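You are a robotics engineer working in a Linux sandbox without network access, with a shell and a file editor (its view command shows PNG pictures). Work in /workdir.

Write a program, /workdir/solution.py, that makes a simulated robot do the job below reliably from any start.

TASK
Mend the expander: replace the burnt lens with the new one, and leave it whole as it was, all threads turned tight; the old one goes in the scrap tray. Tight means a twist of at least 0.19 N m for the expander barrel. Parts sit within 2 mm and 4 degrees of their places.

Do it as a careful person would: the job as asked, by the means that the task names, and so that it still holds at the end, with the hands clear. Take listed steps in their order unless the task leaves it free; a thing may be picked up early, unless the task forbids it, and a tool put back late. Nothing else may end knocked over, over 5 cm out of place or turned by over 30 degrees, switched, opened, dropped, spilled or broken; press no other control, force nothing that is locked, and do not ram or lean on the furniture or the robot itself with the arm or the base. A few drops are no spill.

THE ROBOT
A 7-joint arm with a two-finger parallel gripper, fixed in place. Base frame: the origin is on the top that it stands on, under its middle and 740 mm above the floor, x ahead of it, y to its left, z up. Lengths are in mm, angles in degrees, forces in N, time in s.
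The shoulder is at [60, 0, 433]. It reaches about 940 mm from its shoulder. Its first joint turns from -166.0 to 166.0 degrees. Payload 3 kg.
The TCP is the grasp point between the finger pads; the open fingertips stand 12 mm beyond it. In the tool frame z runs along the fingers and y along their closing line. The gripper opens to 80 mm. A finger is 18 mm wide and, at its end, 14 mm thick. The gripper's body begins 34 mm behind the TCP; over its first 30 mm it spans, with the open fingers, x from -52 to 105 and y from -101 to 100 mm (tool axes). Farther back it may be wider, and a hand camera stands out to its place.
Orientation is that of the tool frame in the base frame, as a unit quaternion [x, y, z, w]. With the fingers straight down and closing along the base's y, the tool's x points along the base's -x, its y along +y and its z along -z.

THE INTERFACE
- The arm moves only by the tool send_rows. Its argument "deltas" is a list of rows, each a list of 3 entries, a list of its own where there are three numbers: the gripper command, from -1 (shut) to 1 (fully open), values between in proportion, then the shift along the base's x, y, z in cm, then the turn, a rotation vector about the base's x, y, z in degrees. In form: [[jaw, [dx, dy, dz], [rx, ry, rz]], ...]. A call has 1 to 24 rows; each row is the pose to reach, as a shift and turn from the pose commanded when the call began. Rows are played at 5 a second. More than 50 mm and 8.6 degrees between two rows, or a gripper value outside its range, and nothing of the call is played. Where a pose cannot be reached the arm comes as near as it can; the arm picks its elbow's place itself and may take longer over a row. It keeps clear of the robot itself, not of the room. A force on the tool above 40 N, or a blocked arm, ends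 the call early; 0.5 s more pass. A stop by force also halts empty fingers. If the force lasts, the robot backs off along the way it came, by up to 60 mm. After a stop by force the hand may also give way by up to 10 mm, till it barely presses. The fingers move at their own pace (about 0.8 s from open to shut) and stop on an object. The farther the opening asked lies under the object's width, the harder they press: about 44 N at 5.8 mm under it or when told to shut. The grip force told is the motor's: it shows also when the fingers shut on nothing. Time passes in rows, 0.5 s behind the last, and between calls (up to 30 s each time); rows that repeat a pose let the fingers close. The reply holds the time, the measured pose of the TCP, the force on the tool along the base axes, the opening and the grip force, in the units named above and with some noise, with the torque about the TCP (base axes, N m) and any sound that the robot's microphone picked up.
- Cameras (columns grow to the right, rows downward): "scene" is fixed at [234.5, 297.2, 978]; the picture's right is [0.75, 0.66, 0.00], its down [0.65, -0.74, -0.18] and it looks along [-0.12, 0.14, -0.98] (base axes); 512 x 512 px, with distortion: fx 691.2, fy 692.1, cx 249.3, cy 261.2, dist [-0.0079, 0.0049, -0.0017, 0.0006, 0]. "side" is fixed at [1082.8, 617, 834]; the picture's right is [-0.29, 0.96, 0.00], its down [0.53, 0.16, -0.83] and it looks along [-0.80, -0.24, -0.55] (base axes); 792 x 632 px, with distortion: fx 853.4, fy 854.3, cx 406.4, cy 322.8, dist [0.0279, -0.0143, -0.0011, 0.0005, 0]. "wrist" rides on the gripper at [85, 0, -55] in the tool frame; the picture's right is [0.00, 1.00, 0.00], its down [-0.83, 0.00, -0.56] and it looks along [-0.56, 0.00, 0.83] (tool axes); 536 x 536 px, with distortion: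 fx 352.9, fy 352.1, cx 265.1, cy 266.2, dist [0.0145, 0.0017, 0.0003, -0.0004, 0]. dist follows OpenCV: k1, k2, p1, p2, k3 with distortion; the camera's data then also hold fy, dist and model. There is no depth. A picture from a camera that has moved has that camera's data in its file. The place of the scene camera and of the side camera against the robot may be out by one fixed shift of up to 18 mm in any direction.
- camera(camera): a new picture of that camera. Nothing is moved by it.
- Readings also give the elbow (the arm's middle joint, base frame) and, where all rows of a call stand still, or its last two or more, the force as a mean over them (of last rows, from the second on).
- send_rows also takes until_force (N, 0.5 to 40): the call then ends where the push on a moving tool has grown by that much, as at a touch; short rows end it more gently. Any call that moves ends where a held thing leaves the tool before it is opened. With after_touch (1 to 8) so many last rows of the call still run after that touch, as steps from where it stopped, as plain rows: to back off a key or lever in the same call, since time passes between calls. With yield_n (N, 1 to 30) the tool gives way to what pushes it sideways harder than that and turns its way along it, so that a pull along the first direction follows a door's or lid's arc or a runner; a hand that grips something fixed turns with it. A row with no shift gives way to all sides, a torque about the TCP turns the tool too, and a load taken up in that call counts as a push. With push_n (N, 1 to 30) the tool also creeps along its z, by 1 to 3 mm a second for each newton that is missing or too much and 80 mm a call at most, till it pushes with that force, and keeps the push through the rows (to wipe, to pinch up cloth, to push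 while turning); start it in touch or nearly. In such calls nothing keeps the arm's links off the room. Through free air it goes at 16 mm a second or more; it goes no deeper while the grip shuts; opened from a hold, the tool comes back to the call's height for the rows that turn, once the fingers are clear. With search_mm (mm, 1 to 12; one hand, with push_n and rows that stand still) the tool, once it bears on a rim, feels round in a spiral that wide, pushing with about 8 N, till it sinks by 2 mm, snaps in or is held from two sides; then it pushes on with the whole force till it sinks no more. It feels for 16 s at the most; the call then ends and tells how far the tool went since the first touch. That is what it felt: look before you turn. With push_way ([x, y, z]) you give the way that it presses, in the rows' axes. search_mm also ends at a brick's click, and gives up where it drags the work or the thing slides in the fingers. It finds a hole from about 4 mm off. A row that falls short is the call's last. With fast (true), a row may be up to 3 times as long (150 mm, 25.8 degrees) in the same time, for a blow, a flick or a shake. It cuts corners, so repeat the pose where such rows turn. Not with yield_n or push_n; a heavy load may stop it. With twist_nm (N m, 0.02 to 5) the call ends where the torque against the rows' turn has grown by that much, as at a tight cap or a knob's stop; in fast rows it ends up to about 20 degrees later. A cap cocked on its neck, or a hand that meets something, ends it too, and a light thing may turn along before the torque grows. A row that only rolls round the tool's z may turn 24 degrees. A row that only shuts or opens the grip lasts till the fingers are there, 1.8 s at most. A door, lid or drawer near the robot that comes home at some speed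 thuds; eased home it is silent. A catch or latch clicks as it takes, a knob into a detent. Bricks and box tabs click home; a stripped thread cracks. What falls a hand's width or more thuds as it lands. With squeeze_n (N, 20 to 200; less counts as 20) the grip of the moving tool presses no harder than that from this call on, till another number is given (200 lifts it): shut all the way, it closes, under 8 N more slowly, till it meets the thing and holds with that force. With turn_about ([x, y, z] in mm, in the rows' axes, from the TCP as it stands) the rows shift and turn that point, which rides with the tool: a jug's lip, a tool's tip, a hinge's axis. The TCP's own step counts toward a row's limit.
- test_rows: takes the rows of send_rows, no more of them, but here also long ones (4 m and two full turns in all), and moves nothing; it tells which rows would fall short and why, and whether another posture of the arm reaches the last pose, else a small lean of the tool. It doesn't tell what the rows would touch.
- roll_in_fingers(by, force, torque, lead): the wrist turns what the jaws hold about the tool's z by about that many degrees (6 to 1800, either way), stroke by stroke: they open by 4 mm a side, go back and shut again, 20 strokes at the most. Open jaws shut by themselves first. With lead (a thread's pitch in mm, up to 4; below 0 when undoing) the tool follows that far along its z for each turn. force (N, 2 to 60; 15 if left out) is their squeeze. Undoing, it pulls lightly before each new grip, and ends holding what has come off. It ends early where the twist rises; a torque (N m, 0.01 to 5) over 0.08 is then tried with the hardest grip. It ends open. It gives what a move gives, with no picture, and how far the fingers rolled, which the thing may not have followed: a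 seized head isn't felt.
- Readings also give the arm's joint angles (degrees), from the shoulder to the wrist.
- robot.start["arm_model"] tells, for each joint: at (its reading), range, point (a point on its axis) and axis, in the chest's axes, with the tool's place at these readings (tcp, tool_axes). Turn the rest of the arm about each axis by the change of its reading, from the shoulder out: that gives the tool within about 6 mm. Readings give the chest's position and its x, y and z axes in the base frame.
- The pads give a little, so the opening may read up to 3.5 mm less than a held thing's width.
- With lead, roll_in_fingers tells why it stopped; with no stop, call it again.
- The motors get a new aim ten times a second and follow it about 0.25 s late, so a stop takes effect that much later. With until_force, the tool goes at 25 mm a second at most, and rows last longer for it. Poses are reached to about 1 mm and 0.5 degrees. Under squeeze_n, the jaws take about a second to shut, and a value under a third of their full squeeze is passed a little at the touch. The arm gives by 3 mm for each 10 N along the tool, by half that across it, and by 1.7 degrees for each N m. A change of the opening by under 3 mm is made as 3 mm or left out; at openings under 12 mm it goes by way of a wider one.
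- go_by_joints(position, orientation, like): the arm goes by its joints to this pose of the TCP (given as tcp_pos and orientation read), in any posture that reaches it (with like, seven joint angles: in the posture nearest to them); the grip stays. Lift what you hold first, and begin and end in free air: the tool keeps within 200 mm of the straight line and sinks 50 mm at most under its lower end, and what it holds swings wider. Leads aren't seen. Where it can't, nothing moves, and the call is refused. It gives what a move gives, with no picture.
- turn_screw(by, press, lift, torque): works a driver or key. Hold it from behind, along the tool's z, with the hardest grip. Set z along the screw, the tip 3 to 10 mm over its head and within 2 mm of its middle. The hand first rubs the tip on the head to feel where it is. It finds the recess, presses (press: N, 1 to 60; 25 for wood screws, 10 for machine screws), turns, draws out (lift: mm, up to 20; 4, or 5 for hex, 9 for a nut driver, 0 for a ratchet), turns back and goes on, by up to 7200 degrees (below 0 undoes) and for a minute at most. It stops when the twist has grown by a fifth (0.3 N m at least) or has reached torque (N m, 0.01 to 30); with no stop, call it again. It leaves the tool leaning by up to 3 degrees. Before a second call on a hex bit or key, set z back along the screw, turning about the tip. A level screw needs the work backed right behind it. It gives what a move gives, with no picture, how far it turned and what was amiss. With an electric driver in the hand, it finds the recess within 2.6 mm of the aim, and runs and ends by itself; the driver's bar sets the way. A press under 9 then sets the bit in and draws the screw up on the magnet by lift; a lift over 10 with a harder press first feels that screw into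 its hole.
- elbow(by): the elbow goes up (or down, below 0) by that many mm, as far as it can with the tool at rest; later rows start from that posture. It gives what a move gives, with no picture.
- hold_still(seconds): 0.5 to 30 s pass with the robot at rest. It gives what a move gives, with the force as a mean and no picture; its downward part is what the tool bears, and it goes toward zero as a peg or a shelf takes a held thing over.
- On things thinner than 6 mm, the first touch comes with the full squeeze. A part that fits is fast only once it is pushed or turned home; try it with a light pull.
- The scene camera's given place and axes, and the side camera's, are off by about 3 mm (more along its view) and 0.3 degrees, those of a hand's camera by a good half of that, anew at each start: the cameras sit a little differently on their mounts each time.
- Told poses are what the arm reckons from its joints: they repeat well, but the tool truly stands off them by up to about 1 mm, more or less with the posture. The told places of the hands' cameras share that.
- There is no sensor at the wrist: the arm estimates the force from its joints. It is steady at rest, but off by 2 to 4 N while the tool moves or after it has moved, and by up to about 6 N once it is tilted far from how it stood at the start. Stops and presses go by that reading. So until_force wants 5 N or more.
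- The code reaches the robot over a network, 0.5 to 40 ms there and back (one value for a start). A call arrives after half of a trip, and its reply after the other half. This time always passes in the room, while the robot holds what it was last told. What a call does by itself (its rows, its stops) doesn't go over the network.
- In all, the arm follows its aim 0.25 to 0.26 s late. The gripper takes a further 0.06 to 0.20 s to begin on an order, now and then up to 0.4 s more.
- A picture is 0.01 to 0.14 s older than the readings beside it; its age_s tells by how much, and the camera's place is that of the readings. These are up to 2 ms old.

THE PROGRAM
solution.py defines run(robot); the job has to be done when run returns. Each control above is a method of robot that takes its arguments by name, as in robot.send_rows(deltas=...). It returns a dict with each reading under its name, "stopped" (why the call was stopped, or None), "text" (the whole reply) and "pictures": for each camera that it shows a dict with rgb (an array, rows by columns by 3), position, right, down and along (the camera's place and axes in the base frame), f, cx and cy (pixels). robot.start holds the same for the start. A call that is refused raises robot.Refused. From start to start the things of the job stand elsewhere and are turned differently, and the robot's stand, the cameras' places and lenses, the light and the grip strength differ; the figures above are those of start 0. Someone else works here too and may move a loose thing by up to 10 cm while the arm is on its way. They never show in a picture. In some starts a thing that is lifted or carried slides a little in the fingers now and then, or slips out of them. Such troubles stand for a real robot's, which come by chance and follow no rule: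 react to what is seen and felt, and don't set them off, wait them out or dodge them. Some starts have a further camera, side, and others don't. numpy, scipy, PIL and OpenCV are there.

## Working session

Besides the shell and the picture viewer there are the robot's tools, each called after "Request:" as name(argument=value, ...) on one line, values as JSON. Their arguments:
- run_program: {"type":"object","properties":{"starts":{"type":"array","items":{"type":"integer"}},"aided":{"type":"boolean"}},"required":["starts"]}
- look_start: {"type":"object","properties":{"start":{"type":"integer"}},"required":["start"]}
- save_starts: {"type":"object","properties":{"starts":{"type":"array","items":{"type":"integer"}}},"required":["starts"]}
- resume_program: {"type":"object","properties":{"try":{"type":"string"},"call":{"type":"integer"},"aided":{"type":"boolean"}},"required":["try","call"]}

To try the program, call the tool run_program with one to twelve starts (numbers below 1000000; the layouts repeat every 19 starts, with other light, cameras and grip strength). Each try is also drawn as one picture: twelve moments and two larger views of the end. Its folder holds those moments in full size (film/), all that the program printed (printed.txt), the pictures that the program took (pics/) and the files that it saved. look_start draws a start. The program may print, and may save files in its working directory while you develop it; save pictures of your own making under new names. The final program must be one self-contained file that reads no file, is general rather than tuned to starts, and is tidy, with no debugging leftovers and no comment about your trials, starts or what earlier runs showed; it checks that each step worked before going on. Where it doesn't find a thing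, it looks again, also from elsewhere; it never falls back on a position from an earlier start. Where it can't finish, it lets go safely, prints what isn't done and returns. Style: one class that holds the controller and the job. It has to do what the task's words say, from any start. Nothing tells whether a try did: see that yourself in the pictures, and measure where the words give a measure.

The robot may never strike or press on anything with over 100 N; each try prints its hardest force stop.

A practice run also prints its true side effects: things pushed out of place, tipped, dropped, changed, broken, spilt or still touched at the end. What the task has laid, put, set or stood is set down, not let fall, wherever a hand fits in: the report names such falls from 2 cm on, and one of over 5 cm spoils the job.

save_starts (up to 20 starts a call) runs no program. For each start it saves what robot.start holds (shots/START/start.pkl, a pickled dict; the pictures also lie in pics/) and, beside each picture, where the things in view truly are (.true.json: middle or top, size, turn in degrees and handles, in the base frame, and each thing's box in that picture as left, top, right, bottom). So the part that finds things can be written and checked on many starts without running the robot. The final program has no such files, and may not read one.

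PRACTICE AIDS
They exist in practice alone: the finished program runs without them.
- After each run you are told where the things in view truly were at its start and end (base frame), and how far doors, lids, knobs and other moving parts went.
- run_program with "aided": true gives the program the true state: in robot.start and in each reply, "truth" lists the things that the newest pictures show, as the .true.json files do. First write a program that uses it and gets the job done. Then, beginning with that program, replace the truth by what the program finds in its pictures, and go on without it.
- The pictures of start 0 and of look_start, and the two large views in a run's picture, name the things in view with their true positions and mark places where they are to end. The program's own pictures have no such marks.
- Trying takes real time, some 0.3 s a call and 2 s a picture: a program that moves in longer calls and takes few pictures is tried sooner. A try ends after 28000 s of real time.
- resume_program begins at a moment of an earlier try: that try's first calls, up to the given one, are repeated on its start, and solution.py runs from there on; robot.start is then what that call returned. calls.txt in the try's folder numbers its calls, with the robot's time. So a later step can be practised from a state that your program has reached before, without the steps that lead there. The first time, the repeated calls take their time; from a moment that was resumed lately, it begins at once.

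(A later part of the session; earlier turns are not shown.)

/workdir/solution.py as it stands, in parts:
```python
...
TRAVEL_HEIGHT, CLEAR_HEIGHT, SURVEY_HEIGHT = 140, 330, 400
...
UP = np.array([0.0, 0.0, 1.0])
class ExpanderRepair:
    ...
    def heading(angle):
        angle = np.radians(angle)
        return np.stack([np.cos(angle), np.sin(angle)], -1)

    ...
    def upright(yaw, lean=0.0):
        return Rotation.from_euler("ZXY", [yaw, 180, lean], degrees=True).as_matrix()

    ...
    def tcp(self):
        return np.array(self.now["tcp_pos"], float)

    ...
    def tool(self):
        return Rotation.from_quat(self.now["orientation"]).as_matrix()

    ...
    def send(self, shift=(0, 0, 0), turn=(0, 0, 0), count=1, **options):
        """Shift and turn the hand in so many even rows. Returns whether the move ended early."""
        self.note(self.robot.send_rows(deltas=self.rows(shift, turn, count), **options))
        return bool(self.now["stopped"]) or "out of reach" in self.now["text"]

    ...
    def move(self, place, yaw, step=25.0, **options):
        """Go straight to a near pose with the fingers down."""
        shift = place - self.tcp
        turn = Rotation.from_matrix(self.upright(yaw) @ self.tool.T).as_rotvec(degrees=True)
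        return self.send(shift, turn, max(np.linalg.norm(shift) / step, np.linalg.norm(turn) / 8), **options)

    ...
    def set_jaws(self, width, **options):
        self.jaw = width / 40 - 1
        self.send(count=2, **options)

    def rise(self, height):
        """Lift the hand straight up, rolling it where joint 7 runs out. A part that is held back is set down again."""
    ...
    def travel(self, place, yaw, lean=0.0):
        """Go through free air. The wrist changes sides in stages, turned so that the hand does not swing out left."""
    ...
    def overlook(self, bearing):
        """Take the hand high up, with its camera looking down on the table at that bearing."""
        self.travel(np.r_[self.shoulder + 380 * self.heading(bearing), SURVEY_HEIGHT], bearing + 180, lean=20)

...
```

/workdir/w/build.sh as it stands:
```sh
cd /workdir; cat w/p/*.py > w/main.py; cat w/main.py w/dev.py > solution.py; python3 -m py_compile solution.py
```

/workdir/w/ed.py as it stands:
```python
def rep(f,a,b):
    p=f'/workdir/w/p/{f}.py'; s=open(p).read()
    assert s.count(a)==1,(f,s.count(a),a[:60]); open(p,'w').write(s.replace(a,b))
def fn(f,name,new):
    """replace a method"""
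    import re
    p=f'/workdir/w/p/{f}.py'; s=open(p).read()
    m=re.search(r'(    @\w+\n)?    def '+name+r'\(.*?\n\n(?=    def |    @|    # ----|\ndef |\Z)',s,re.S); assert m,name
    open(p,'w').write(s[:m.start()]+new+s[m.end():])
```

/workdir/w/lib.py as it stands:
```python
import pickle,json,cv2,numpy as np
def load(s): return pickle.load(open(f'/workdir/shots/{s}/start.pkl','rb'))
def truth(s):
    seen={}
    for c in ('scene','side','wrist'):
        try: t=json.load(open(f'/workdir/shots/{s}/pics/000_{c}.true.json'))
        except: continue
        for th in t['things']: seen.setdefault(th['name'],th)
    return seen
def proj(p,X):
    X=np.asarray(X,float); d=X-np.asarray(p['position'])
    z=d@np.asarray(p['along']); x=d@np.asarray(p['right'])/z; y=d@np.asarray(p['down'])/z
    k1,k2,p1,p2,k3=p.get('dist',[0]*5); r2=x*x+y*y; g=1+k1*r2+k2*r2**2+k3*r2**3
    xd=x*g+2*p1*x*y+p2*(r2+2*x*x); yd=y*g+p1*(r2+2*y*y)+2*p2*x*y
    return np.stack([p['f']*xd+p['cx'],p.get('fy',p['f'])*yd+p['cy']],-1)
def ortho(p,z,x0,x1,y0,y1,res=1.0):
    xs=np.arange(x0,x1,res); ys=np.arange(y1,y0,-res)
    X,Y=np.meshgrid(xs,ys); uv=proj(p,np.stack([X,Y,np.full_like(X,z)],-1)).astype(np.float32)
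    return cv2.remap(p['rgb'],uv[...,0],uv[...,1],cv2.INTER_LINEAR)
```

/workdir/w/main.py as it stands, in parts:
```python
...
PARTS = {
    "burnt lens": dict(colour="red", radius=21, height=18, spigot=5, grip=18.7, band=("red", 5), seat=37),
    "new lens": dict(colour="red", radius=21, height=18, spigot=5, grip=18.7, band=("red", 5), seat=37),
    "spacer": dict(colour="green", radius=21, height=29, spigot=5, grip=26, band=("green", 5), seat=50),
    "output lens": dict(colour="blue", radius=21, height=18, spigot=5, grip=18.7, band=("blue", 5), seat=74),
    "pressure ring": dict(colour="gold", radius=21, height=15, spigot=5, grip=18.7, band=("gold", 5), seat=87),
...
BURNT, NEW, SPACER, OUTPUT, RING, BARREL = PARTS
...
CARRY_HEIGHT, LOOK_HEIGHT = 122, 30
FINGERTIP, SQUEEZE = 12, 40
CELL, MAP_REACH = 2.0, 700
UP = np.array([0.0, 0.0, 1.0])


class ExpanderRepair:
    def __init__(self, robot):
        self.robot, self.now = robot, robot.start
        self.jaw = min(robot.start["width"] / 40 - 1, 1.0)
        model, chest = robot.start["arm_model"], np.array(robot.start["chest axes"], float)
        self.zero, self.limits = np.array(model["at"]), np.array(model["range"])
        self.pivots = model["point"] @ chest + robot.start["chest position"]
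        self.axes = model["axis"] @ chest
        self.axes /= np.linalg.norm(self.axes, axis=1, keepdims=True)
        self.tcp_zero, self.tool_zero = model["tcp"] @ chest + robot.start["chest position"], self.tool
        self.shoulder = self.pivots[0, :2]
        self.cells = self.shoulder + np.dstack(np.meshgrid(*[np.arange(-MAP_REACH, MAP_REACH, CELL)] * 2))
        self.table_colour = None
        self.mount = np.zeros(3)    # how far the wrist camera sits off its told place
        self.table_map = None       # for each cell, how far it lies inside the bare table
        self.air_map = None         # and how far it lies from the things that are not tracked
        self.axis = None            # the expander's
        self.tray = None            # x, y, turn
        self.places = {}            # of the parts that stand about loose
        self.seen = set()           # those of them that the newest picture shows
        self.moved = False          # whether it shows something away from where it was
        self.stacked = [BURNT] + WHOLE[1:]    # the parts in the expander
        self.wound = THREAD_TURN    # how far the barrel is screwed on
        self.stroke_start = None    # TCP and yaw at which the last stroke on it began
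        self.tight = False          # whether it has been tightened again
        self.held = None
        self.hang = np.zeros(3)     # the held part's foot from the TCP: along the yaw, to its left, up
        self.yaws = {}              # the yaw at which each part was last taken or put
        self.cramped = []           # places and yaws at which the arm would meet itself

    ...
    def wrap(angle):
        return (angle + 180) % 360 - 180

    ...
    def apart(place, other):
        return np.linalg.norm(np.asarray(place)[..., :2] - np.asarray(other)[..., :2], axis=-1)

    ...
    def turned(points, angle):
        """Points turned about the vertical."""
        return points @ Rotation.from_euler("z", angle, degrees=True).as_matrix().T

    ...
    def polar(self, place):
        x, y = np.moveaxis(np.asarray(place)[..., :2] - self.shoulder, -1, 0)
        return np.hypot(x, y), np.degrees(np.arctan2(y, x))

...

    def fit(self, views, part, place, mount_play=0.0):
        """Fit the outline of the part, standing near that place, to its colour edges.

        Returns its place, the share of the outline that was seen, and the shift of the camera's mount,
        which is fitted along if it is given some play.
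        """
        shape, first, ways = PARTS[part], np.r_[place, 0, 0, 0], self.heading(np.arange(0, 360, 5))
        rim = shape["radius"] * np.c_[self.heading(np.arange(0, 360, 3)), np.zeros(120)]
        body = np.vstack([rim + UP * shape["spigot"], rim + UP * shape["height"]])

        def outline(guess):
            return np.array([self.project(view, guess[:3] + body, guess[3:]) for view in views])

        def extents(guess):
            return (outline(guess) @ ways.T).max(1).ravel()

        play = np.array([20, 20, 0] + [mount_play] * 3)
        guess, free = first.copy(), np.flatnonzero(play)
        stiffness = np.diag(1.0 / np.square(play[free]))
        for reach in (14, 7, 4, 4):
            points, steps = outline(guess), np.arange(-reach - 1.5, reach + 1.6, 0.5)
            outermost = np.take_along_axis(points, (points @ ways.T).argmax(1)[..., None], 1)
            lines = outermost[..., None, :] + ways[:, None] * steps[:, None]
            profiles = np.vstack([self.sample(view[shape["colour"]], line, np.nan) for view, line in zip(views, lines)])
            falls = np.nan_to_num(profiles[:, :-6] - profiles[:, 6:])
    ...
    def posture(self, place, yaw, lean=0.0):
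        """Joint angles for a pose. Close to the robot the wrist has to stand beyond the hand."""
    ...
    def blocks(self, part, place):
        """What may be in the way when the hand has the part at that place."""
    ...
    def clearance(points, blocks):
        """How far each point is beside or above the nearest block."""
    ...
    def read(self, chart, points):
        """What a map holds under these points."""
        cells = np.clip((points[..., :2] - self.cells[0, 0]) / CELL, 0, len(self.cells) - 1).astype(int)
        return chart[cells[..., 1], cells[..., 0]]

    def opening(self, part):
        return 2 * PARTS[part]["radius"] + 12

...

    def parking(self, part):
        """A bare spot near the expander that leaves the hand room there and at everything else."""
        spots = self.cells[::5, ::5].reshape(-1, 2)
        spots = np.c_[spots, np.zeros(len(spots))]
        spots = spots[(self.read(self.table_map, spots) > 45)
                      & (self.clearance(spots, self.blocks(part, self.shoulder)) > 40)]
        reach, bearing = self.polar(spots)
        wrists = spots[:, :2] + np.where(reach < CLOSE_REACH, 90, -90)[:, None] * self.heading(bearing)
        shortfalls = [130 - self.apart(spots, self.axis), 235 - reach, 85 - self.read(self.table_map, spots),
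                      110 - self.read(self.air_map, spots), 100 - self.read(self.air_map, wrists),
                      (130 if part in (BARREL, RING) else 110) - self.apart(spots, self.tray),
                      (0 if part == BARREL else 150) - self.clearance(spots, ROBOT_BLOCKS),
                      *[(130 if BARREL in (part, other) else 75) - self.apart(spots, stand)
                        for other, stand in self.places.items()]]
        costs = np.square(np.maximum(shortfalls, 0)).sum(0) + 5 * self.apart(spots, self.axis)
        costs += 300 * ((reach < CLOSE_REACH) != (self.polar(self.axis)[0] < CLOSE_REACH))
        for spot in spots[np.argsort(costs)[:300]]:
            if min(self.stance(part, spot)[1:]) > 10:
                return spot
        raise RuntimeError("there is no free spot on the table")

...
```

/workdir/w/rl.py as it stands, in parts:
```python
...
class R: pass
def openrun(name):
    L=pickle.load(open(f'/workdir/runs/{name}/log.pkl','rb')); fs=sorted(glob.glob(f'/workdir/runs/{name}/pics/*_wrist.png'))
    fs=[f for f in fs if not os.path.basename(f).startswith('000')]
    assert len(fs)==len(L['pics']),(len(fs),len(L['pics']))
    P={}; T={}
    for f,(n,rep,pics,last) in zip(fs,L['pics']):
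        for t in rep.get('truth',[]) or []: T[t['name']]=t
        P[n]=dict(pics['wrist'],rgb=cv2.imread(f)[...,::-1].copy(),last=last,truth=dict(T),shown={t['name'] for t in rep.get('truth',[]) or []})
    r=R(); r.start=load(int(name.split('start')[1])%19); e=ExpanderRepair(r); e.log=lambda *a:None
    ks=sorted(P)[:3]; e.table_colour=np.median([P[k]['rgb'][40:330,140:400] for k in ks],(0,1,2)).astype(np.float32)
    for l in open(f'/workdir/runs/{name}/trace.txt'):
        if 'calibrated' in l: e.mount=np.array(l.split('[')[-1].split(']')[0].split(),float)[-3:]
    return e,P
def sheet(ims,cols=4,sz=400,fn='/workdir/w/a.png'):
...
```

```bash
cd /workdir; for r in 065_start174 065_start180; do echo $r; grep -E "camera \[\(|MISHAP|identified|lowered|searched|pressed|seated" runs/$r/trace.txt | awk '/MISHAP/{f=1} f' | sed -E "s/ +/ /g" | cut -c1-170 | head -42; done
```

```text
065_start174
 # MISHAP the spacer has slipped out of the fingers
151 camera [('spacer tube', [594.0, 151.0, 20.0], 180), ('knurled nut', [817.0, 12.0, 15.0], 0), ('knurled nut', [859.0, 12.0, 15.0], 0), ('guard leaflet', [880.0, 435.0,
 # identified spacer [594.68 149.89 0. ]
 # seated burnt lens [-0.08 0.49] 0.89
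179 camera [('burnt lens', [404.0, 175.0, 131.0], 0)]
 # lowered burnt lens [411.67 174.08 4. ] 0.1
184 camera [('burnt lens', [412.0, 175.0, 13.0], 0)]
199 camera [('new lens', [281.0, 147.0, 131.0], 0)]
 # lowered new lens [280.08 146.72 37. ] 0.1
204 camera [('new lens', [280.0, 147.0, 46.0], 0)]
 # seated new lens [-0.06 -0.32] 1.0
211 camera [('knurled nut', [817.0, 12.0, 15.0], 0), ('knurled nut', [859.0, 12.0, 15.0], 0)]
213 camera [('knurled nut', [817.0, 12.0, 15.0], 0), ('knurled nut', [859.0, 12.0, 15.0], 0)]
224 camera [('spacer tube', [281.0, 147.0, 137.0], 179)]
 # lowered spacer [280.08 146.72 50. ] 0.7
229 camera [('spacer tube', [281.0, 147.0, 70.0], 180)]
 # seated spacer [-0.83 0.18] 1.0
243 camera [('output lens', [281.0, 148.0, 131.0], 0)]
246 camera [('output lens', [281.0, 146.0, 93.0], 0)]
 # lowered output lens [280.08 146.72 74. ] 10.3
 # pressed 10.2
 # searched 10.0
 # MISHAP the output lens did not go in
250 camera [('spacer tube', [281.0, 148.0, 70.0], 180), ('output lens', [284.0, 145.0, 128.0], 0)]
253 camera [('output lens', [300.0, -20.0, 131.0], 0)]
 # lowered output lens [299.9 -20.02 0. ] 0.1
258 camera [('output lens', [301.0, -20.0, 9.0], 0)]
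 # seated spacer [0.14 0.49] 0.74
280 camera [('output lens', [281.0, 147.0, 131.0], 0)]
283 camera [('output lens', [280.0, 147.0, 93.0], 0)]
 # lowered output lens [280.08 146.72 74. ] 10.3
 # pressed 10.3
 # searched 9.7
 # MISHAP the output lens did not go in
287 camera [('spacer tube', [277.0, 153.0, 70.0], 180), ('output lens', [282.0, 147.0, 128.0], 0)]
290 camera [('output lens', [300.0, -10.0, 131.0], 0)]
 # lowered output lens [299.9 -10.02 0. ] -0.1
295 camera [('output lens', [301.0, -10.0, 9.0], 0)]
 # seated new lens [-0.59 0.7 ] 0.36
 # seated new lens [-0.33 -0.45] 0.64
 # identified spacer [259.64 179.29 0. ]
 # MISHAP the spacer could not be taken where it was
065_start180
 # MISHAP the barrel has slipped out of the fingers
79 camera [('expander barrel', [94.0, 302.0, 73.0], 0)]
110 camera [('spacer tube', [94.0, 302.0, 65.0], 0), ('expander barrel', [220.0, 200.0, 161.0], 0), ('burnt lens', [94.0, 302.0, 46.0], 0)]
 # lowered barrel [219.8 200.11 0. ] -0.1
115 camera [('expander barrel', [221.0, 200.0, 39.0], 0)]
132 camera [('pressure ring', [330.0, 310.0, 130.0], 0), ('knurled nut', [569.0, 586.0, 15.0], 0), ('beam dump', [331.0, 694.0, 18.0], 0), ('knurled nut', [599.0, 616.0, 
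 # lowered pressure ring [329.8 310.11 0. ] -0.3
137 camera [('pressure ring', [331.0, 309.0, 8.0], 0), ('knurled nut', [569.0, 586.0, 15.0], 0), ('knurled nut', [599.0, 616.0, 15.0], 0)]
156 camera [('output lens', [200.0, 350.0, 131.0], 0)]
 # lowered output lens [199.8 350.11 0. ] 0.3
161 camera [('output lens', [200.0, 350.0, 9.0], 0)]
180 camera [('spacer tube', [310.0, 370.0, 136.0], 0), ('knurled nut', [569.0, 586.0, 15.0], 0), ('knurled nut', [599.0, 616.0, 15.0], 0), ('guard base', [511.0, 733.0, 7
 # lowered spacer [309.8 370.11 0. ] 0.1
185 camera [('spacer tube', [310.0, 370.0, 15.0], 0), ('knurled nut', [569.0, 586.0, 15.0], 0), ('knurled nut', [599.0, 616.0, 15.0], 0)]
191 camera [('burnt lens', [95.0, 302.0, 46.0], 0)]
204 camera [('burnt lens', [173.0, 449.0, 131.0], 0), ('knurled nut', [569.0, 586.0, 15.0], 0)]
 # lowered burnt lens [176.6 455.42 4. ] -0.3
209 camera [('burnt lens', [177.0, 454.0, 13.0], 0), ('scrap tray', [179.0, 454.0, 13.0], 0)]
215 camera [('knurled nut', [599.0, 616.0, 15.0], 0)]
226 camera [('new lens', [95.0, 303.0, 131.0], 0)]
229 camera [('new lens', [94.0, 302.0, 49.0], 0)]
 # lowered new lens [ 93.53 301.95 37. ] 3.1
 # pressed 0.0
233 camera [('new lens', [94.0, 302.0, 46.0], 0)]
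 # seated new lens [-0.91 0.49] 1.0
240 camera [('knurled nut', [569.0, 586.0, 15.0], 0), ('knurled nut', [599.0, 616.0, 15.0], 0)]
242 camera [('knurled nut', [569.0, 586.0, 15.0], 0), ('knurled nut', [599.0, 616.0, 15.0], 0)]
253 camera [('spacer tube', [93.0, 303.0, 136.0], 0)]
 # lowered spacer [ 93.53 301.95 50. ] 0.1
258 camera [('spacer tube', [94.0, 302.0, 65.0], 0)]
 # seated spacer [-0.34 -0.72] 0.99
267 camera [('knurled nut', [569.0, 586.0, 15.0], 0)]
278 camera [('output lens', [89.0, 305.0, 131.0], 0)]
 # lowered output lens [ 93.53 301.95 74. ] -1.5
283 camera [('output lens', [92.0, 304.0, 86.0], 13)]
 # seated output lens [ 0.51 -0.24] 0.76
290 camera [('knurled nut', [599.0, 616.0, 15.0], 0)]
292 camera [('knurled nut', [569.0, 586.0, 15.0], 0), ('knurled nut', [599.0, 616.0, 15.0], 0)]
 # MISHAP the pressure ring has slipped out of the fingers
299 camera [('pressure ring', [367.0, 383.0, 8.0], 180), ('knurled nut', [569.0, 586.0, 15.0], 0), ('knurled nut', [599.0, 616.0, 15.0], 0)]
 # identified pressure ring [366.54 384.41 0. ]
 # seated output lens [-2.76 0.64] 0.82
```

```bash
cd /workdir; ls runs/052_start0 runs/064_*| head -20; ls -lt w/*.py | head -12; grep -l "examined" w/*.py; grep -h -E "examined|#" runs/052_start0/trace.txt | head -20 | cut -c1-150
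```

```text
runs/052_start0:
calls.txt
film
film.png
log.pkl
pics
printed.txt
solution.py
state107.pkl
trace.txt

runs/064_start2:
calls.txt
film
film.png
log.pkl
pics
printed.txt
solution.py
trace.txt
-rw-r--r-- 1 agent agent 49349 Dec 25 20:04 w/main.py
-rw-r--r-- 1 agent agent   935 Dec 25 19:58 w/t.py
-rw-r--r-- 1 agent agent   458 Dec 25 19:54 w/e.py
-rw-r--r-- 1 agent agent  1721 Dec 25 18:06 w/park.py
-rw-r--r-- 1 agent agent   766 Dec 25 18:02 w/mk19.py
-rw-r--r-- 1 agent agent 49232 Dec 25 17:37 w/final_v2.py
-rw-r--r-- 1 agent agent 49232 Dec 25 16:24 w/final.py
-rw-r--r-- 1 agent agent  1436 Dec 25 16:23 w/t10.py
-rw-r--r-- 1 agent agent  1145 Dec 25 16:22 w/att2.py
-rw-r--r-- 1 agent agent  2752 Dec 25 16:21 w/att.py
-rw-r--r-- 1 agent agent  1490 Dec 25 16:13 w/scat.py
-rw-r--r-- 1 agent agent   273 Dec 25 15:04 w/t9.py
w/att.py
w/att2.py
w/scat.py
w/t10.py
  # calibrated [ 93.85 302.8 ] 0.92 [ 1.34 -0.14 -0.26]
  # pull -39.41 6.8 [ 93.97 302.04]
  # hold barrel -0.5 [  0.    0.  -56.8]
  # lowered barrel [212.1  188.01   0.  ] -0.1
  # inspect spacer [ 93.97 302.04  50.  ] [-0.11  0.16  0.  ] 1.0
  # swept 107
  # examined spacer 117
  # examined output lens 126
  # examined pressure ring 135
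```

```bash
cd /workdir; cat w/t.py; cat w/att2.py
```

```text
def _run(robot):
    e = ExpanderRepair(robot); e.move(np.r_[e.tcp[:2], CLEAR_HEIGHT], e.yaw); b = 8
    e.overlook(b)
    def rock(p, yaw, lean):
        t = e.now['time_s']; turn = Rotation.from_matrix(e.upright(yaw, lean) @ e.tool.T).as_rotvec(degrees=True)
        bad = e.send(p - e.tcp, turn, np.linalg.norm(turn) / 6)
        err = np.degrees(Rotation.from_matrix(e.upright(yaw, lean) @ e.tool.T).magnitude())
        return '%s%.0fs e%.0f/%.0f q%s' % ('BAD ' if bad else '', e.now['time_s'] - t, err, np.linalg.norm(p - e.tcp), ','.join('%d' % e.now['joint angles'][k] for k in (0, 2, 4, 5, 6)))
    for reach in (370, 470):
        p = np.r_[e.shoulder + reach * e.heading(b), 135]
        for off in range(0, 360, 45):
            try: e.travel(p, b + off)
            except Exception as err: print(reach, off, 'no'); continue
            print(reach, off, ' | '.join(rock(p, b + off, lean) for lean in (-38, 42, -38, 0)))
from att import *
import att
ims=[]
for s,part in ((4,'spacer'),(12,'output lens'),(5,'output lens'),(13,'barrel')):
    r=f'052_start{s}'; e,P=openrun(r); tr=open(f'/workdir/runs/{r}/trace.txt').read()
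    n=int(re.search(r'examined %s (\d+)'%part,tr).group(1)); views=[e.tinted(P[k]) for k in (n-6,n-4,n-2,n)]; T=P[n]['truth'][NM[part]]
    place=np.r_[np.array(T['centre'][:2]),20]; mid,ax,*_=attitude(e,views,part,place); col,rad,lo,hi=e.sections((part,))[0]; print(s,e.mount)
    R_=Rotation.align_vectors([ax],[UP])[0]; rim=e.heading(np.arange(0,360,6))
    for v in views:
        c=e.project(v,mid).astype(int); h=70 if part!='barrel' else 120; im=np.pad(v['rgb'],((h,h),(h,h),(0,0)))[c[1]:c[1]+2*h,c[0]:c[0]+2*h]; k=360/(2*h); im=cv2.resize(im,(360,360),interpolation=cv2.INTER_CUBIC)
        f=lambda p:np.round((p-c+h+0.5)*k-0.5).astype(np.int32)
        cv2.polylines(im,[f(patch(e,v,col,place))],True,(255,255,255),1)
        for rr,z in ((rad,lo),(rad,hi),(rad-4,0)): cv2.polylines(im,[f(e.project(v,mid+R_.apply(np.c_[rr*rim,np.full(len(rim),z-(lo+hi)/2)])))],True,(255,0,0),1)
        ims.append((s,im))
sheet(ims,cols=4,sz=360)
```

```bash
cd /workdir; cat runs/064_start2/printed.txt | cut -c1-230; grep -n -B2 -E "stopped|force on" runs/064_start2/trace.txt | head -12 | cut -c1-330; cat w/park.py
```

```text
370 0 2s e0/0 q3,4,-2,59,-177 | 5s e1/0 q-94,58,-164,46,-89 | 3s e0/0 q-61,66,-52,83,-140 | 2s e0/0 q-79,68,-88,50,-123
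370 45 no
370 90 2s e0/1 q89,-57,2,19,114 | 3s e0/0 q-17,13,60,42,19 | 3s e0/1 q95,-57,20,20,101 | 2s e1/1 q34,-18,37,8,62
370 135 2s e0/1 q80,-43,20,-26,65 | 3s e0/1 q-22,20,16,54,21 | 3s e0/1 q85,-49,8,-25,77 | 2s e0/1 q3,2,-9,5,52
370 180 4s e0/0 q101,-61,157,41,-101 | 3s e0/0 q69,-58,41,78,-32 | 3s e1/0 q98,-61,157,39,-107 | 2s e1/1 q81,-57,77,30,-53
370 225 2s e0/1 q-65,43,-21,-26,-65 | 3s e0/1 q40,-21,-16,54,-21 | 3s e1/1 q-69,50,-6,-24,-78 | 2s e1/1 q13,-3,11,5,-53
370 270 2s e0/1 q-63,53,26,22,-134 | 3s e0/1 q80,-53,-27,25,-41 | 3s e0/0 q-64,53,25,21,-134 | 2s e0/1 q6,1,-1,6,-88
370 315 2s e0/0 q-18,16,18,51,-160 | 3s e0/1 q85,-43,24,-26,-111 | 3s e1/1 q-24,22,15,50,-158 | 2s e0/1 q3,2,-7,5,-128
470 0 2s e0/1 q8,0,0,69,-180 | 5s e0/1 q-71,60,-154,39,-76 | 3s e0/0 q-43,55,-41,83,-150 | 2s e0/1 q-57,57,-71,39,-132
470 45 2s e0/1 q76,-61,35,66,118 | 3s e0/1 q53,-48,117,54,34 | 3s e0/1 q79,-64,41,70,115 | 2s e0/1 q76,-60,75,44,85
470 90 2s e1/1 q71,-49,-9,26,117 | 3s e0/1 q-10,8,56,45,29 | 3s e0/0 q79,-54,8,26,105 | 2s e0/1 q36,-23,32,18,66
470 135 2s e0/1 q75,-51,1,-17,75 | 3s e0/1 q-16,16,15,64,25 | 4s e0/1 q76,-53,-6,-17,82 | 2s e1/1 q2,4,-7,15,50
470 180 4s e0/1 q88,-60,146,37,-96 | 3s e0/2 q59,-57,42,89,-30 | 3s e0/2 q85,-59,147,36,-101 | 2s e0/1 q74,-57,71,41,-47
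470 225 2s e0/2 q-59,51,-1,-17,-75 | 3s e0/2 q32,-16,-15,64,-25 | 4s e0/1 q-60,53,6,-17,-82 | 2s e1/0 q12,-3,6,15,-50
470 270 2s e0/1 q-41,38,32,30,-134 | 3s e0/1 q55,-35,-37,36,-41 | 3s e0/0 q-41,38,32,31,-134 | 2s e0/1 q6,1,-1,14,-88
470 315 2s e1/1 q-15,16,15,59,-153 | 3s e0/0 q81,-55,-6,-18,-92 | 3s e1/1 q-19,20,11,58,-152 | 2s e0/1 q0,5,-8,15,-128
6-6 send {'rows': (14, 1.0, [-0.2, -0.0, 0.1], [-11.4, 79.6, -0.4])} R17 t17.6 p[426.5, 52.0, 135.2] yaw 7.5 tilt 38.1 F[-0.6, 1.9, -1.4] T[-0.17, 0.1, 0.06] w80.0 0.2 q[-61, 63, 66, 128, -52, 83, -140]  
7-7 send {'rows': (7, 1.0, [-0.0, -0.4, -0.2], [5.2, -37.8, 0.5])} R19 t19.5 p[426.3, 51.4, 134.7] yaw 7.8 tilt 0.4 F[-3.0, 1.8, 0.0] T[-0.17, -0.25, -0.14] w80.0 0.1 q[-79, 55, 68, 150, -88, 50, -123]  
8:8 go_b {} R22 t21.9 p[358.1, 59.5, 86.8] yaw -70.0 tilt 19.1 F[6.0, 6.0, -3.8] T[0.04, -0.08, -0.2] w76.2 0.1 q[-61, 44, 51, 151, -64, 39, -58] the force on the tool passed its limit at 57 N (the readings are from after the stop); the commanded pose is now the measured one 
from rl import *
M=pickle.load(open('maps19.pkl','rb')); ims=[]
for lay in sorted(M):
  for j,m in enumerate(M[lay]):
    r=R(); r.start=load(lay); e=ExpanderRepair(r); e.log=lambda *a:None
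    e.axis,e.places,e.tray=m['axis'],dict(m['places']),m['tray']; e.table_map=m['table_map'].astype(np.float32); e.air_map=m['air_map'].astype(np.float32)
    im=np.dstack([np.where(e.table_map>0,0.8,np.where(e.air_map>0,0.4,0.1))]*3); im=np.ascontiguousarray((im*255).astype(np.uint8))
    px=lambda p:tuple(((np.asarray(p)[:2]-e.cells[0,0])/CELL).astype(int).tolist())
    line=[]; cl=e.polar(e.axis)[0]<CLOSE_REACH
    for part,col in ((BARREL,(0,0,0)),(RING,(255,160,0)),(OUTPUT,(0,0,255)),(SPACER,(0,160,0))):
        e.stacked.remove(part); s=e.parking(part); e.places[part]=s; cv2.circle(im,px(s),int(PARTS[part]['radius']/2),col,-1)
        line.append('%3d%s/t%d'%(e.apart(s,e.axis),'*' if (e.polar(s)[0]<CLOSE_REACH)!=cl else ' ',e.read(e.table_map,s)))
    rooms=[tuple(int(v) for v in e.stance(p,e.places[p])[1:]) for p in (NEW,SPACER,OUTPUT,RING,BARREL)]+[tuple(int(v) for v in e.stance(BURNT,e.grounded(e.tray))[1:])]
    if j==0 or '-a' in sys.argv: print(lay,'C' if cl else 'F',' '.join(line),'least',min(k for k,u in rooms),min(u for k,u in rooms))
    if j: continue
    cv2.circle(im,px(e.axis),14,(255,255,255),-1); cv2.circle(im,px(e.places[NEW]),10,(255,0,0),-1); cv2.circle(im,px(e.shoulder),int(CLOSE_REACH/2),(255,0,255),1)
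    cv2.drawContours(im,[cv2.boxPoints((px(e.tray),(52,52),e.tray[2])).astype(int)],0,(255,255,0),2)
    c=px(e.shoulder+380*e.heading(e.polar(e.axis)[1])); im=np.pad(im,((200,200),(200,200),(0,0)))[c[1]+20:c[1]+380,c[0]+20:c[0]+380]
    ims.append((lay,im[::-1]))
sheet(ims,5,260)
```

```bash
cd /workdir/w; python3 - <<'E'
from rl import *
ims=[]
e,P=openrun('065_start174')
for n in (151,211,213,224): ims.append((n,P[n]['rgb']))
e,P=openrun('065_start180')
ks=[k for k in sorted(P) if k>=299]
print(ks[:14])
for n in (ks[0],ks[6],ks[7],ks[8]): ims.append((n,P[n]['rgb']))
sheet(ims,cols=4,sz=400)
E
```

```text
[299, 304, 306, 308, 310, 316, 318, 322, 324, 335, 338, 342, 350, 355]
```

View /workdir/w/a.png

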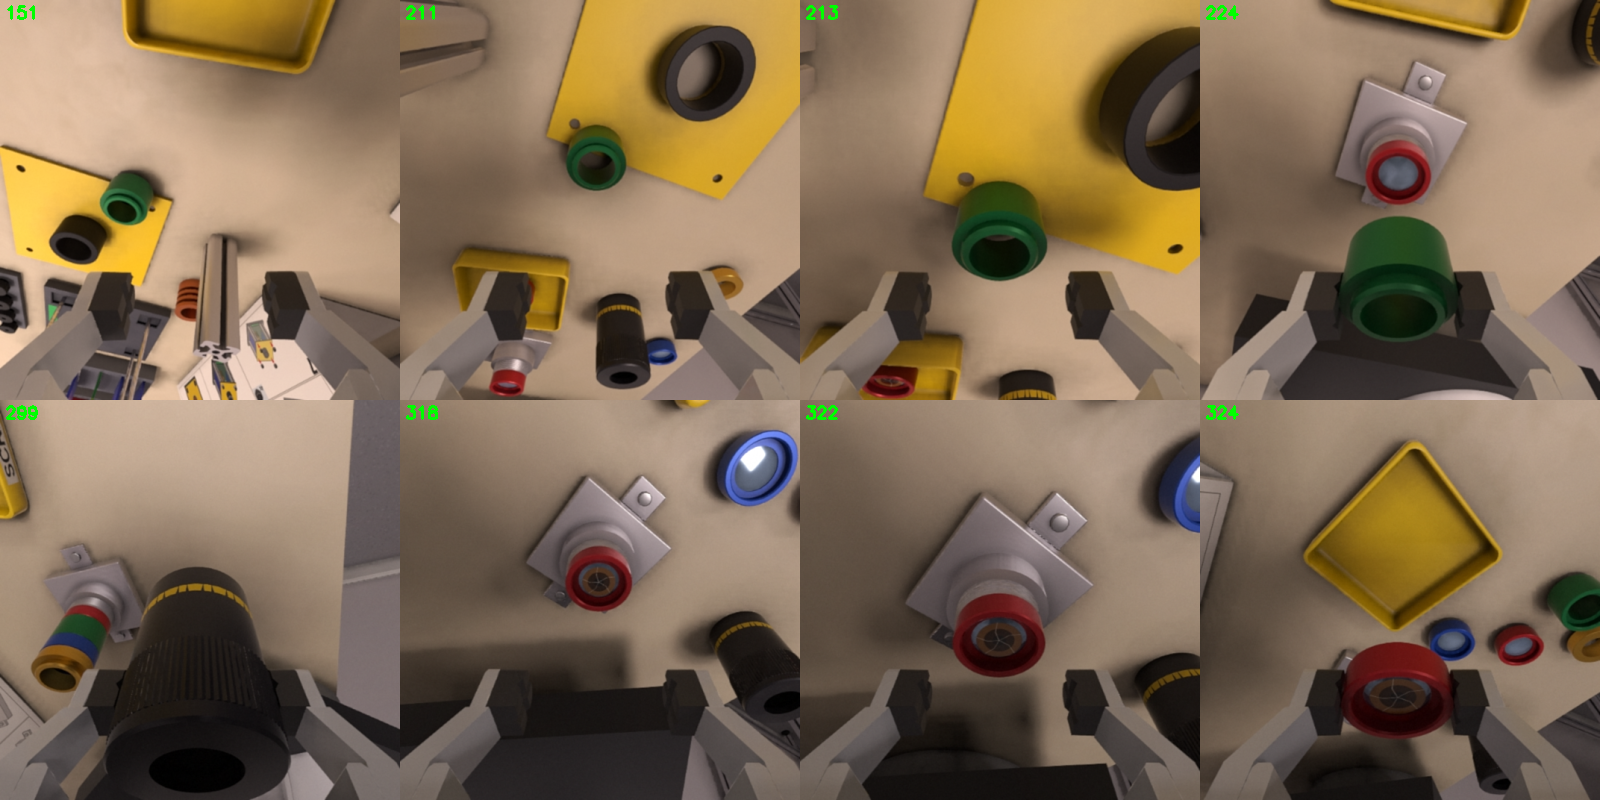

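```bash
cd /workdir/w; sed -i "s|fs=sorted(glob.glob(f'/workdir/runs/{name}/pics/\*_wrist.png'))|fs=sorted(glob.glob(f'/workdir/runs/{name}/pics/*_wrist.png'),key=lambda f:int(os.path.basename(f).split('_')[0]))|" rl.py
cp -r p p_v3
cat > t.py <<'E'

def _run(robot):
    e = ExpanderRepair(robot); e.move(np.r_[e.tcp[:2], CLEAR_HEIGHT], e.yaw)
    e.overlook(-10)
    def rock(p, yaw, lean, step=6, **kw):
        turn = Rotation.from_matrix(e.upright(yaw, lean) @ e.tool.T).as_rotvec(degrees=True)
        return e.send(p - e.tcp, turn, max(np.linalg.norm(turn) / step, np.linalg.norm(p - e.tcp) / 20), **kw)
    b = -17; p = np.r_[e.shoulder + 390 * e.heading(b), 140]; yaw = b - 90
    e.set_jaws(54); e.travel(p, yaw)
    for lean in (0, -30, -35, -40, -45, 40, 45, 50, 55):
        rock(np.r_[p[:2], 50], yaw, lean)
        e.send(-12 * UP, count=3, until_force=6); e.send(-30 * UP, count=24, until_force=6)
        print(lean, e.tcp, np.degrees(np.arccos(-e.tool[2, 2])), e.now['contact_force'], e.now['joint angles'])
        e.send(UP * (50 - e.tcp[2]), count=3)
    rock(np.r_[p[:2], 140], yaw, 0); e.rise(330); print(e.now['joint angles']); e.overlook(0)
E
cd ..; sh w/build.sh; cat w/t.py >> solution.py
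```

```text
(no output)
```

Request:
run_program(starts=[2])

```text
start 2: the program ran to its end; ended at 89 s after 43 calls; force stops 0; side effects: none; picture: runs/066_start2/film.png
truly, at the start (base frame, mm): new lens middle [262.0, -25.0, 9.0], turned 94.0 degrees; output lens middle [280.0, 47.0, 83.0], turned 0.0 degrees; pressure ring middle [280.0, 47.0, 95.0], turned 0.0 degrees; expander barrel middle [280.0, 47.0, 69.0], turned 0.0 degrees; exp scrap top [495.0, 92.0, 4.0], turned -2.0 degrees; scrap tray middle [495.0, 92.0, 13.0], turned -2.0 degrees; slotted post middle [635.0, 157.0, 55.0], turned -2.0 degrees; guard roof middle [670.0, 12.0, 16.0], turned 0.0 degrees; beam dump middle [725.0, 157.0, 18.0], turned 0.0 degrees
truly, at the end (base frame, mm): new lens middle [262.0, -25.0, 9.0], turned 94.0 degrees; output lens middle [280.0, 47.0, 83.0], turned 0.0 degrees; pressure ring middle [280.0, 47.0, 95.0], turned 0.0 degrees; expander barrel middle [280.0, 47.0, 69.0], turned 0.0 degrees; exp scrap top [495.0, 92.0, 4.0], turned -2.0 degrees; scrap tray middle [495.0, 92.0, 13.0], turned -2.0 degrees; slotted post middle [635.0, 157.0, 55.0], turned -2.0 degrees
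0 [ 433.9 -114.2   11.9] 0.1146344020906516 [-1.3, -0.4, 0.0] [-17.1, 42.4, 0.1, 145.5, 0.4, -7.8, -90.3]
-30 [ 433.1 -114.4   15.1] 29.80200722538389 [0.2, 0.4, -0.7] [-72.3, 54.1, 33.0, 142.1, -11.2, 5.3, -109.4]
-35 [ 433.2 -114.5   15.3] 35.3759275366413 [1.7, 0.2, -1.7] [-79.3, 58.2, 36.3, 140.8, -12.2, 9.2, -112.4]
-40 [ 433.3 -114.8   15.3] 39.87820798540347 [3.3, 0.3, -1.1] [-84.3, 61.7, 38.5, 139.2, -12.8, 13.6, -115.1]
-45 [ 433.3 -114.6   15.2] 45.24494975300049 [3.3, -0.3, 0.8] [-89.3, 65.7, 40.4, 137.5, -12.8, 18.1, -117.9]
40 [ 433.7 -113.1   14.8] 40.066588068053925 [-6.2, 0.6, 0.9] [48.5, 60.3, -38.2, 139.3, 5.7, 13.5, -59.5]
45 [ 434.5 -113.3   14.9] 45.24645278930068 [-5.3, 0.7, 1.5] [52.5, 63.5, -39.9, 137.4, 4.1, 18.0, -56.0]
50 [ 434.  -114.2   14.6] 49.972649570282705 [-4.2, 1.6, 2.2] [55.4, 66.4, -40.8, 135.6, 2.7, 22.2, -52.6]
55 [ 433.6 -113.5   16.7] 55.07939392674531 [-4.5, -0.2, 2.8] [58.1, 68.8, -41.6, 133.5, 1.0, 27.7, -49.4]
[-6.2, -18.9, -11.2, 155.0, -5.3, 43.8, -86.0]
```

```bash
cd /workdir/w; python3 - <<'E'
from ed import *
rep('0head','''FINGERTIP, SQUEEZE = 12, 40
''','''FINGERTIP, SQUEEZE = 12, 40
# the leans between which the hand rocks a part through a quarter turn, and the TCP's height at either end
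BACK_LEAN, FORWARD_LEAN, ROCK_HEIGHT = -38, 52, 17
''')
rep('0head','''        self.moved = False          # whether it shows something away from where it was
''','''        self.moved = False          # whether it shows something away from where it was
        self.fallen = set()         # the parts that were found again and may stand upside down
''')
rep('2see','''    def fit(self, views, part, place, mount_play=0.0):''','''    def fit(self, views, part, place, height_play=0.0, mount_play=0.0):''')
rep('2see','''        Returns its place, the share of the outline that was seen, and the shift of the camera's mount,
        which is fitted along if it is given some play.
''','''        Returns its place, the share of the outline that was seen, and the shift of the camera's mount.
        The place's height and that shift are fitted only if they are given some play.
''')
rep('2see','play = np.array([20, 20, 0] + [mount_play] * 3)','play = np.array([20, 20, height_play] + [mount_play] * 3)')
fn('4room','room','''    def hand(self, part):
        """Points on the underside of the hand, opened for the part, in the tool frame."""
        half = self.opening(part) / 2
        fingers = [(x, side * (half + out), z) for x in (-9, 9) for side in (-1, 1)
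                   for out, z in ((0, FINGERTIP), (16, FINGERTIP), (23, 0), (28, -9))]
        body = [(x, y, -34) for x in (-28, 0, 28) for y in np.linspace(-101, 101, 17)]
        fittings = [(x, y, -34) for x in (-52, 60, 82, 105) for y in (-20, 0, 20)]
        return np.array(fingers + body + fittings)

    def room(self, part, place, yaws, aside=0.0):
        """For each yaw, the hand's clearance from the known things and from the table's unknown ones.

        aside moves the TCP off the part's axis towards the camera. A yaw that joint 7 lacks has no room.
        """
        tcp, hand = place + UP * PARTS[part]["grip"], self.hand(part) + [aside, 0, 0]
        points = np.array([tcp + hand @ self.upright(yaw).T for yaw in yaws])
        known = self.clearance(points, self.blocks(part, place)).min(1)
        roll = self.posture(tcp, 0)[6] - yaws - self.limits[6].mean()
        known[abs(self.wrap(roll)) > np.ptp(self.limits[6]) / 2 - 20] = -100
        for other, yaw in self.cramped:
            known[(abs(self.wrap(yaws - yaw)) < 15) & (self.apart(place, other) < 20)] = -100
        return known, self.read(self.air_map, points).min(1)

''')
rep('4room','''    def parking(self, part):
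        """A bare spot near the expander that leaves the hand room there and at everything else."""
        spots = self.cells[::5, ::5].reshape(-1, 2)
        spots = np.c_[spots, np.zeros(len(spots))]
        spots = spots[(self.read(self.table_map, spots) > 45)
                      & (self.clearance(spots, self.blocks(part, self.shoulder)) > 40)]
        reach, bearing = self.polar(spots)
''','''    def bare_spots(self, part):
        spots = self.cells[::5, ::5].reshape(-1, 2)
        spots = np.c_[spots, np.zeros(len(spots))]
        return spots[(self.read(self.table_map, spots) > 45)
                     & (self.clearance(spots, self.blocks(part, self.shoulder)) > 40)]

    def rocking_place(self, part):
        """The bare spot and the yaw that leave hand and wrist most room to rock, across the arm's plane."""
        wrist = [(x, y, z) for x in (-55, 55) for y in (-55, 0, 55) for z in (-80, -140, -200)]
        sweep = np.vstack([np.vstack([self.hand(part), wrist]) @ self.upright(0, lean).T
                           for lean in (BACK_LEAN, 0, FORWARD_LEAN)]) + UP * ROCK_HEIGHT
        choices = [(spot, self.polar(spot)[1] + turn) for spot in self.bare_spots(part)
                   for turn in (-135, -112, -90, -68, 90, 112, 135) if 360 < self.polar(spot)[0] < 560]
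        points = np.array([spot + self.turned(sweep, yaw) for spot, yaw in choices])
        room = np.minimum(self.clearance(points, self.blocks(part, self.shoulder)), self.read(self.air_map, points) + 15)
        room = np.minimum(room.min(1), [self.read(self.table_map, spot) - 45 for spot, _ in choices])
        self.log("rocking place", choices[room.argmax()], room.max())
        if room.max() < 3:
            raise RuntimeError(f"there is no room to turn the {part} over")
        return choices[room.argmax()]

    def parking(self, part):
        """A bare spot near the expander that leaves the hand room there and at everything else."""
        spots = self.bare_spots(part)
        reach, bearing = self.polar(spots)
''')
E
sh build.sh; cd /workdir/w; cat > rk.py <<'E'
from rl import *
import time
M=pickle.load(open('maps19.pkl','rb')); ims=[]
for lay in sorted(M):
  for j,m in enumerate(M[lay][:1]):
    r=R(); r.start=load(lay); e=ExpanderRepair(r); L=[]; e.log=lambda *a:L.append(a)
    e.axis,e.places,e.tray=m['axis'],dict(m['places']),m['tray']; e.table_map=m['table_map'].astype(np.float32); e.air_map=m['air_map'].astype(np.float32)
    im=np.dstack([np.where(e.table_map>0,0.8,np.where(e.air_map>0,0.4,0.1))]*3); im=np.ascontiguousarray((im*255).astype(np.uint8))
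    px=lambda p:tuple(((np.asarray(p)[:2]-e.cells[0,0])/CELL).astype(int).tolist())
    for part,col in ((BARREL,(0,0,0)),(RING,(255,160,0)),(OUTPUT,(0,0,255)),(SPACER,(0,160,0))):
        e.stacked.remove(part); s=e.parking(part); e.places[part]=s; cv2.circle(im,px(s),int(PARTS[part]['radius']/2),col,-1)
    t=time.time()
    try: e.rocking_place(RING)
    except RuntimeError: pass
    (s,yaw),room=L[-1][1:]; print(lay,'room %.0f reach %.0f off %.0f t %.1f'%(room,e.polar(s)[0],yaw-e.polar(s)[1],time.time()-t))
    cv2.line(im,px(s[:2]+120*e.heading(yaw)),px(s[:2]-180*e.heading(yaw)),(255,0,255),3); cv2.line(im,px(s[:2]+100*e.heading(yaw+90)),px(s[:2]-100*e.heading(yaw+90)),(255,0,255),3)
    cv2.circle(im,px(e.axis),14,(255,255,255),-1); cv2.circle(im,px(e.places[NEW]),10,(255,0,0),-1)
    cv2.drawContours(im,[cv2.boxPoints((px(e.tray),(52,52),e.tray[2])).astype(int)],0,(255,255,0),2)
    c=px(e.shoulder+380*e.heading(e.polar(e.axis)[1])); im=np.pad(im,((200,200),(200,200),(0,0)))[c[1]+0:c[1]+400,c[0]+0:c[0]+400]
    ims.append((lay,im[::-1]))
sheet(ims,5,280)
E
python3 rk.py
```

```text
0 room 27 reach 439 off 90 t 1.2
1 room 7 reach 535 off -68 t 0.4
2 room 25 reach 522 off -135 t 0.6
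3 room 2 reach 502 off 112 t 0.3
4 room 28 reach 402 off 135 t 0.5
5 room 9 reach 519 off 112 t 0.7
6 room 13 reach 532 off 135 t 0.4
7 room -1 reach 386 off -135 t 0.8
8 room 0 reach 403 off 90 t 0.3
9 room 7 reach 488 off 90 t 0.4
10 room 5 reach 522 off 135 t 0.4
11 room 5 reach 376 off 90 t 0.2
12 room 7 reach 410 off 112 t 0.7
13 room 21 reach 478 off 112 t 0.6
14 room 14 reach 548 off -68 t 0.7
15 room 12 reach 515 off 112 t 0.4
16 room 11 reach 437 off -112 t 0.4
17 room 23 reach 559 off -135 t 0.9
18 room 3 reach 558 off -135 t 0.5
```

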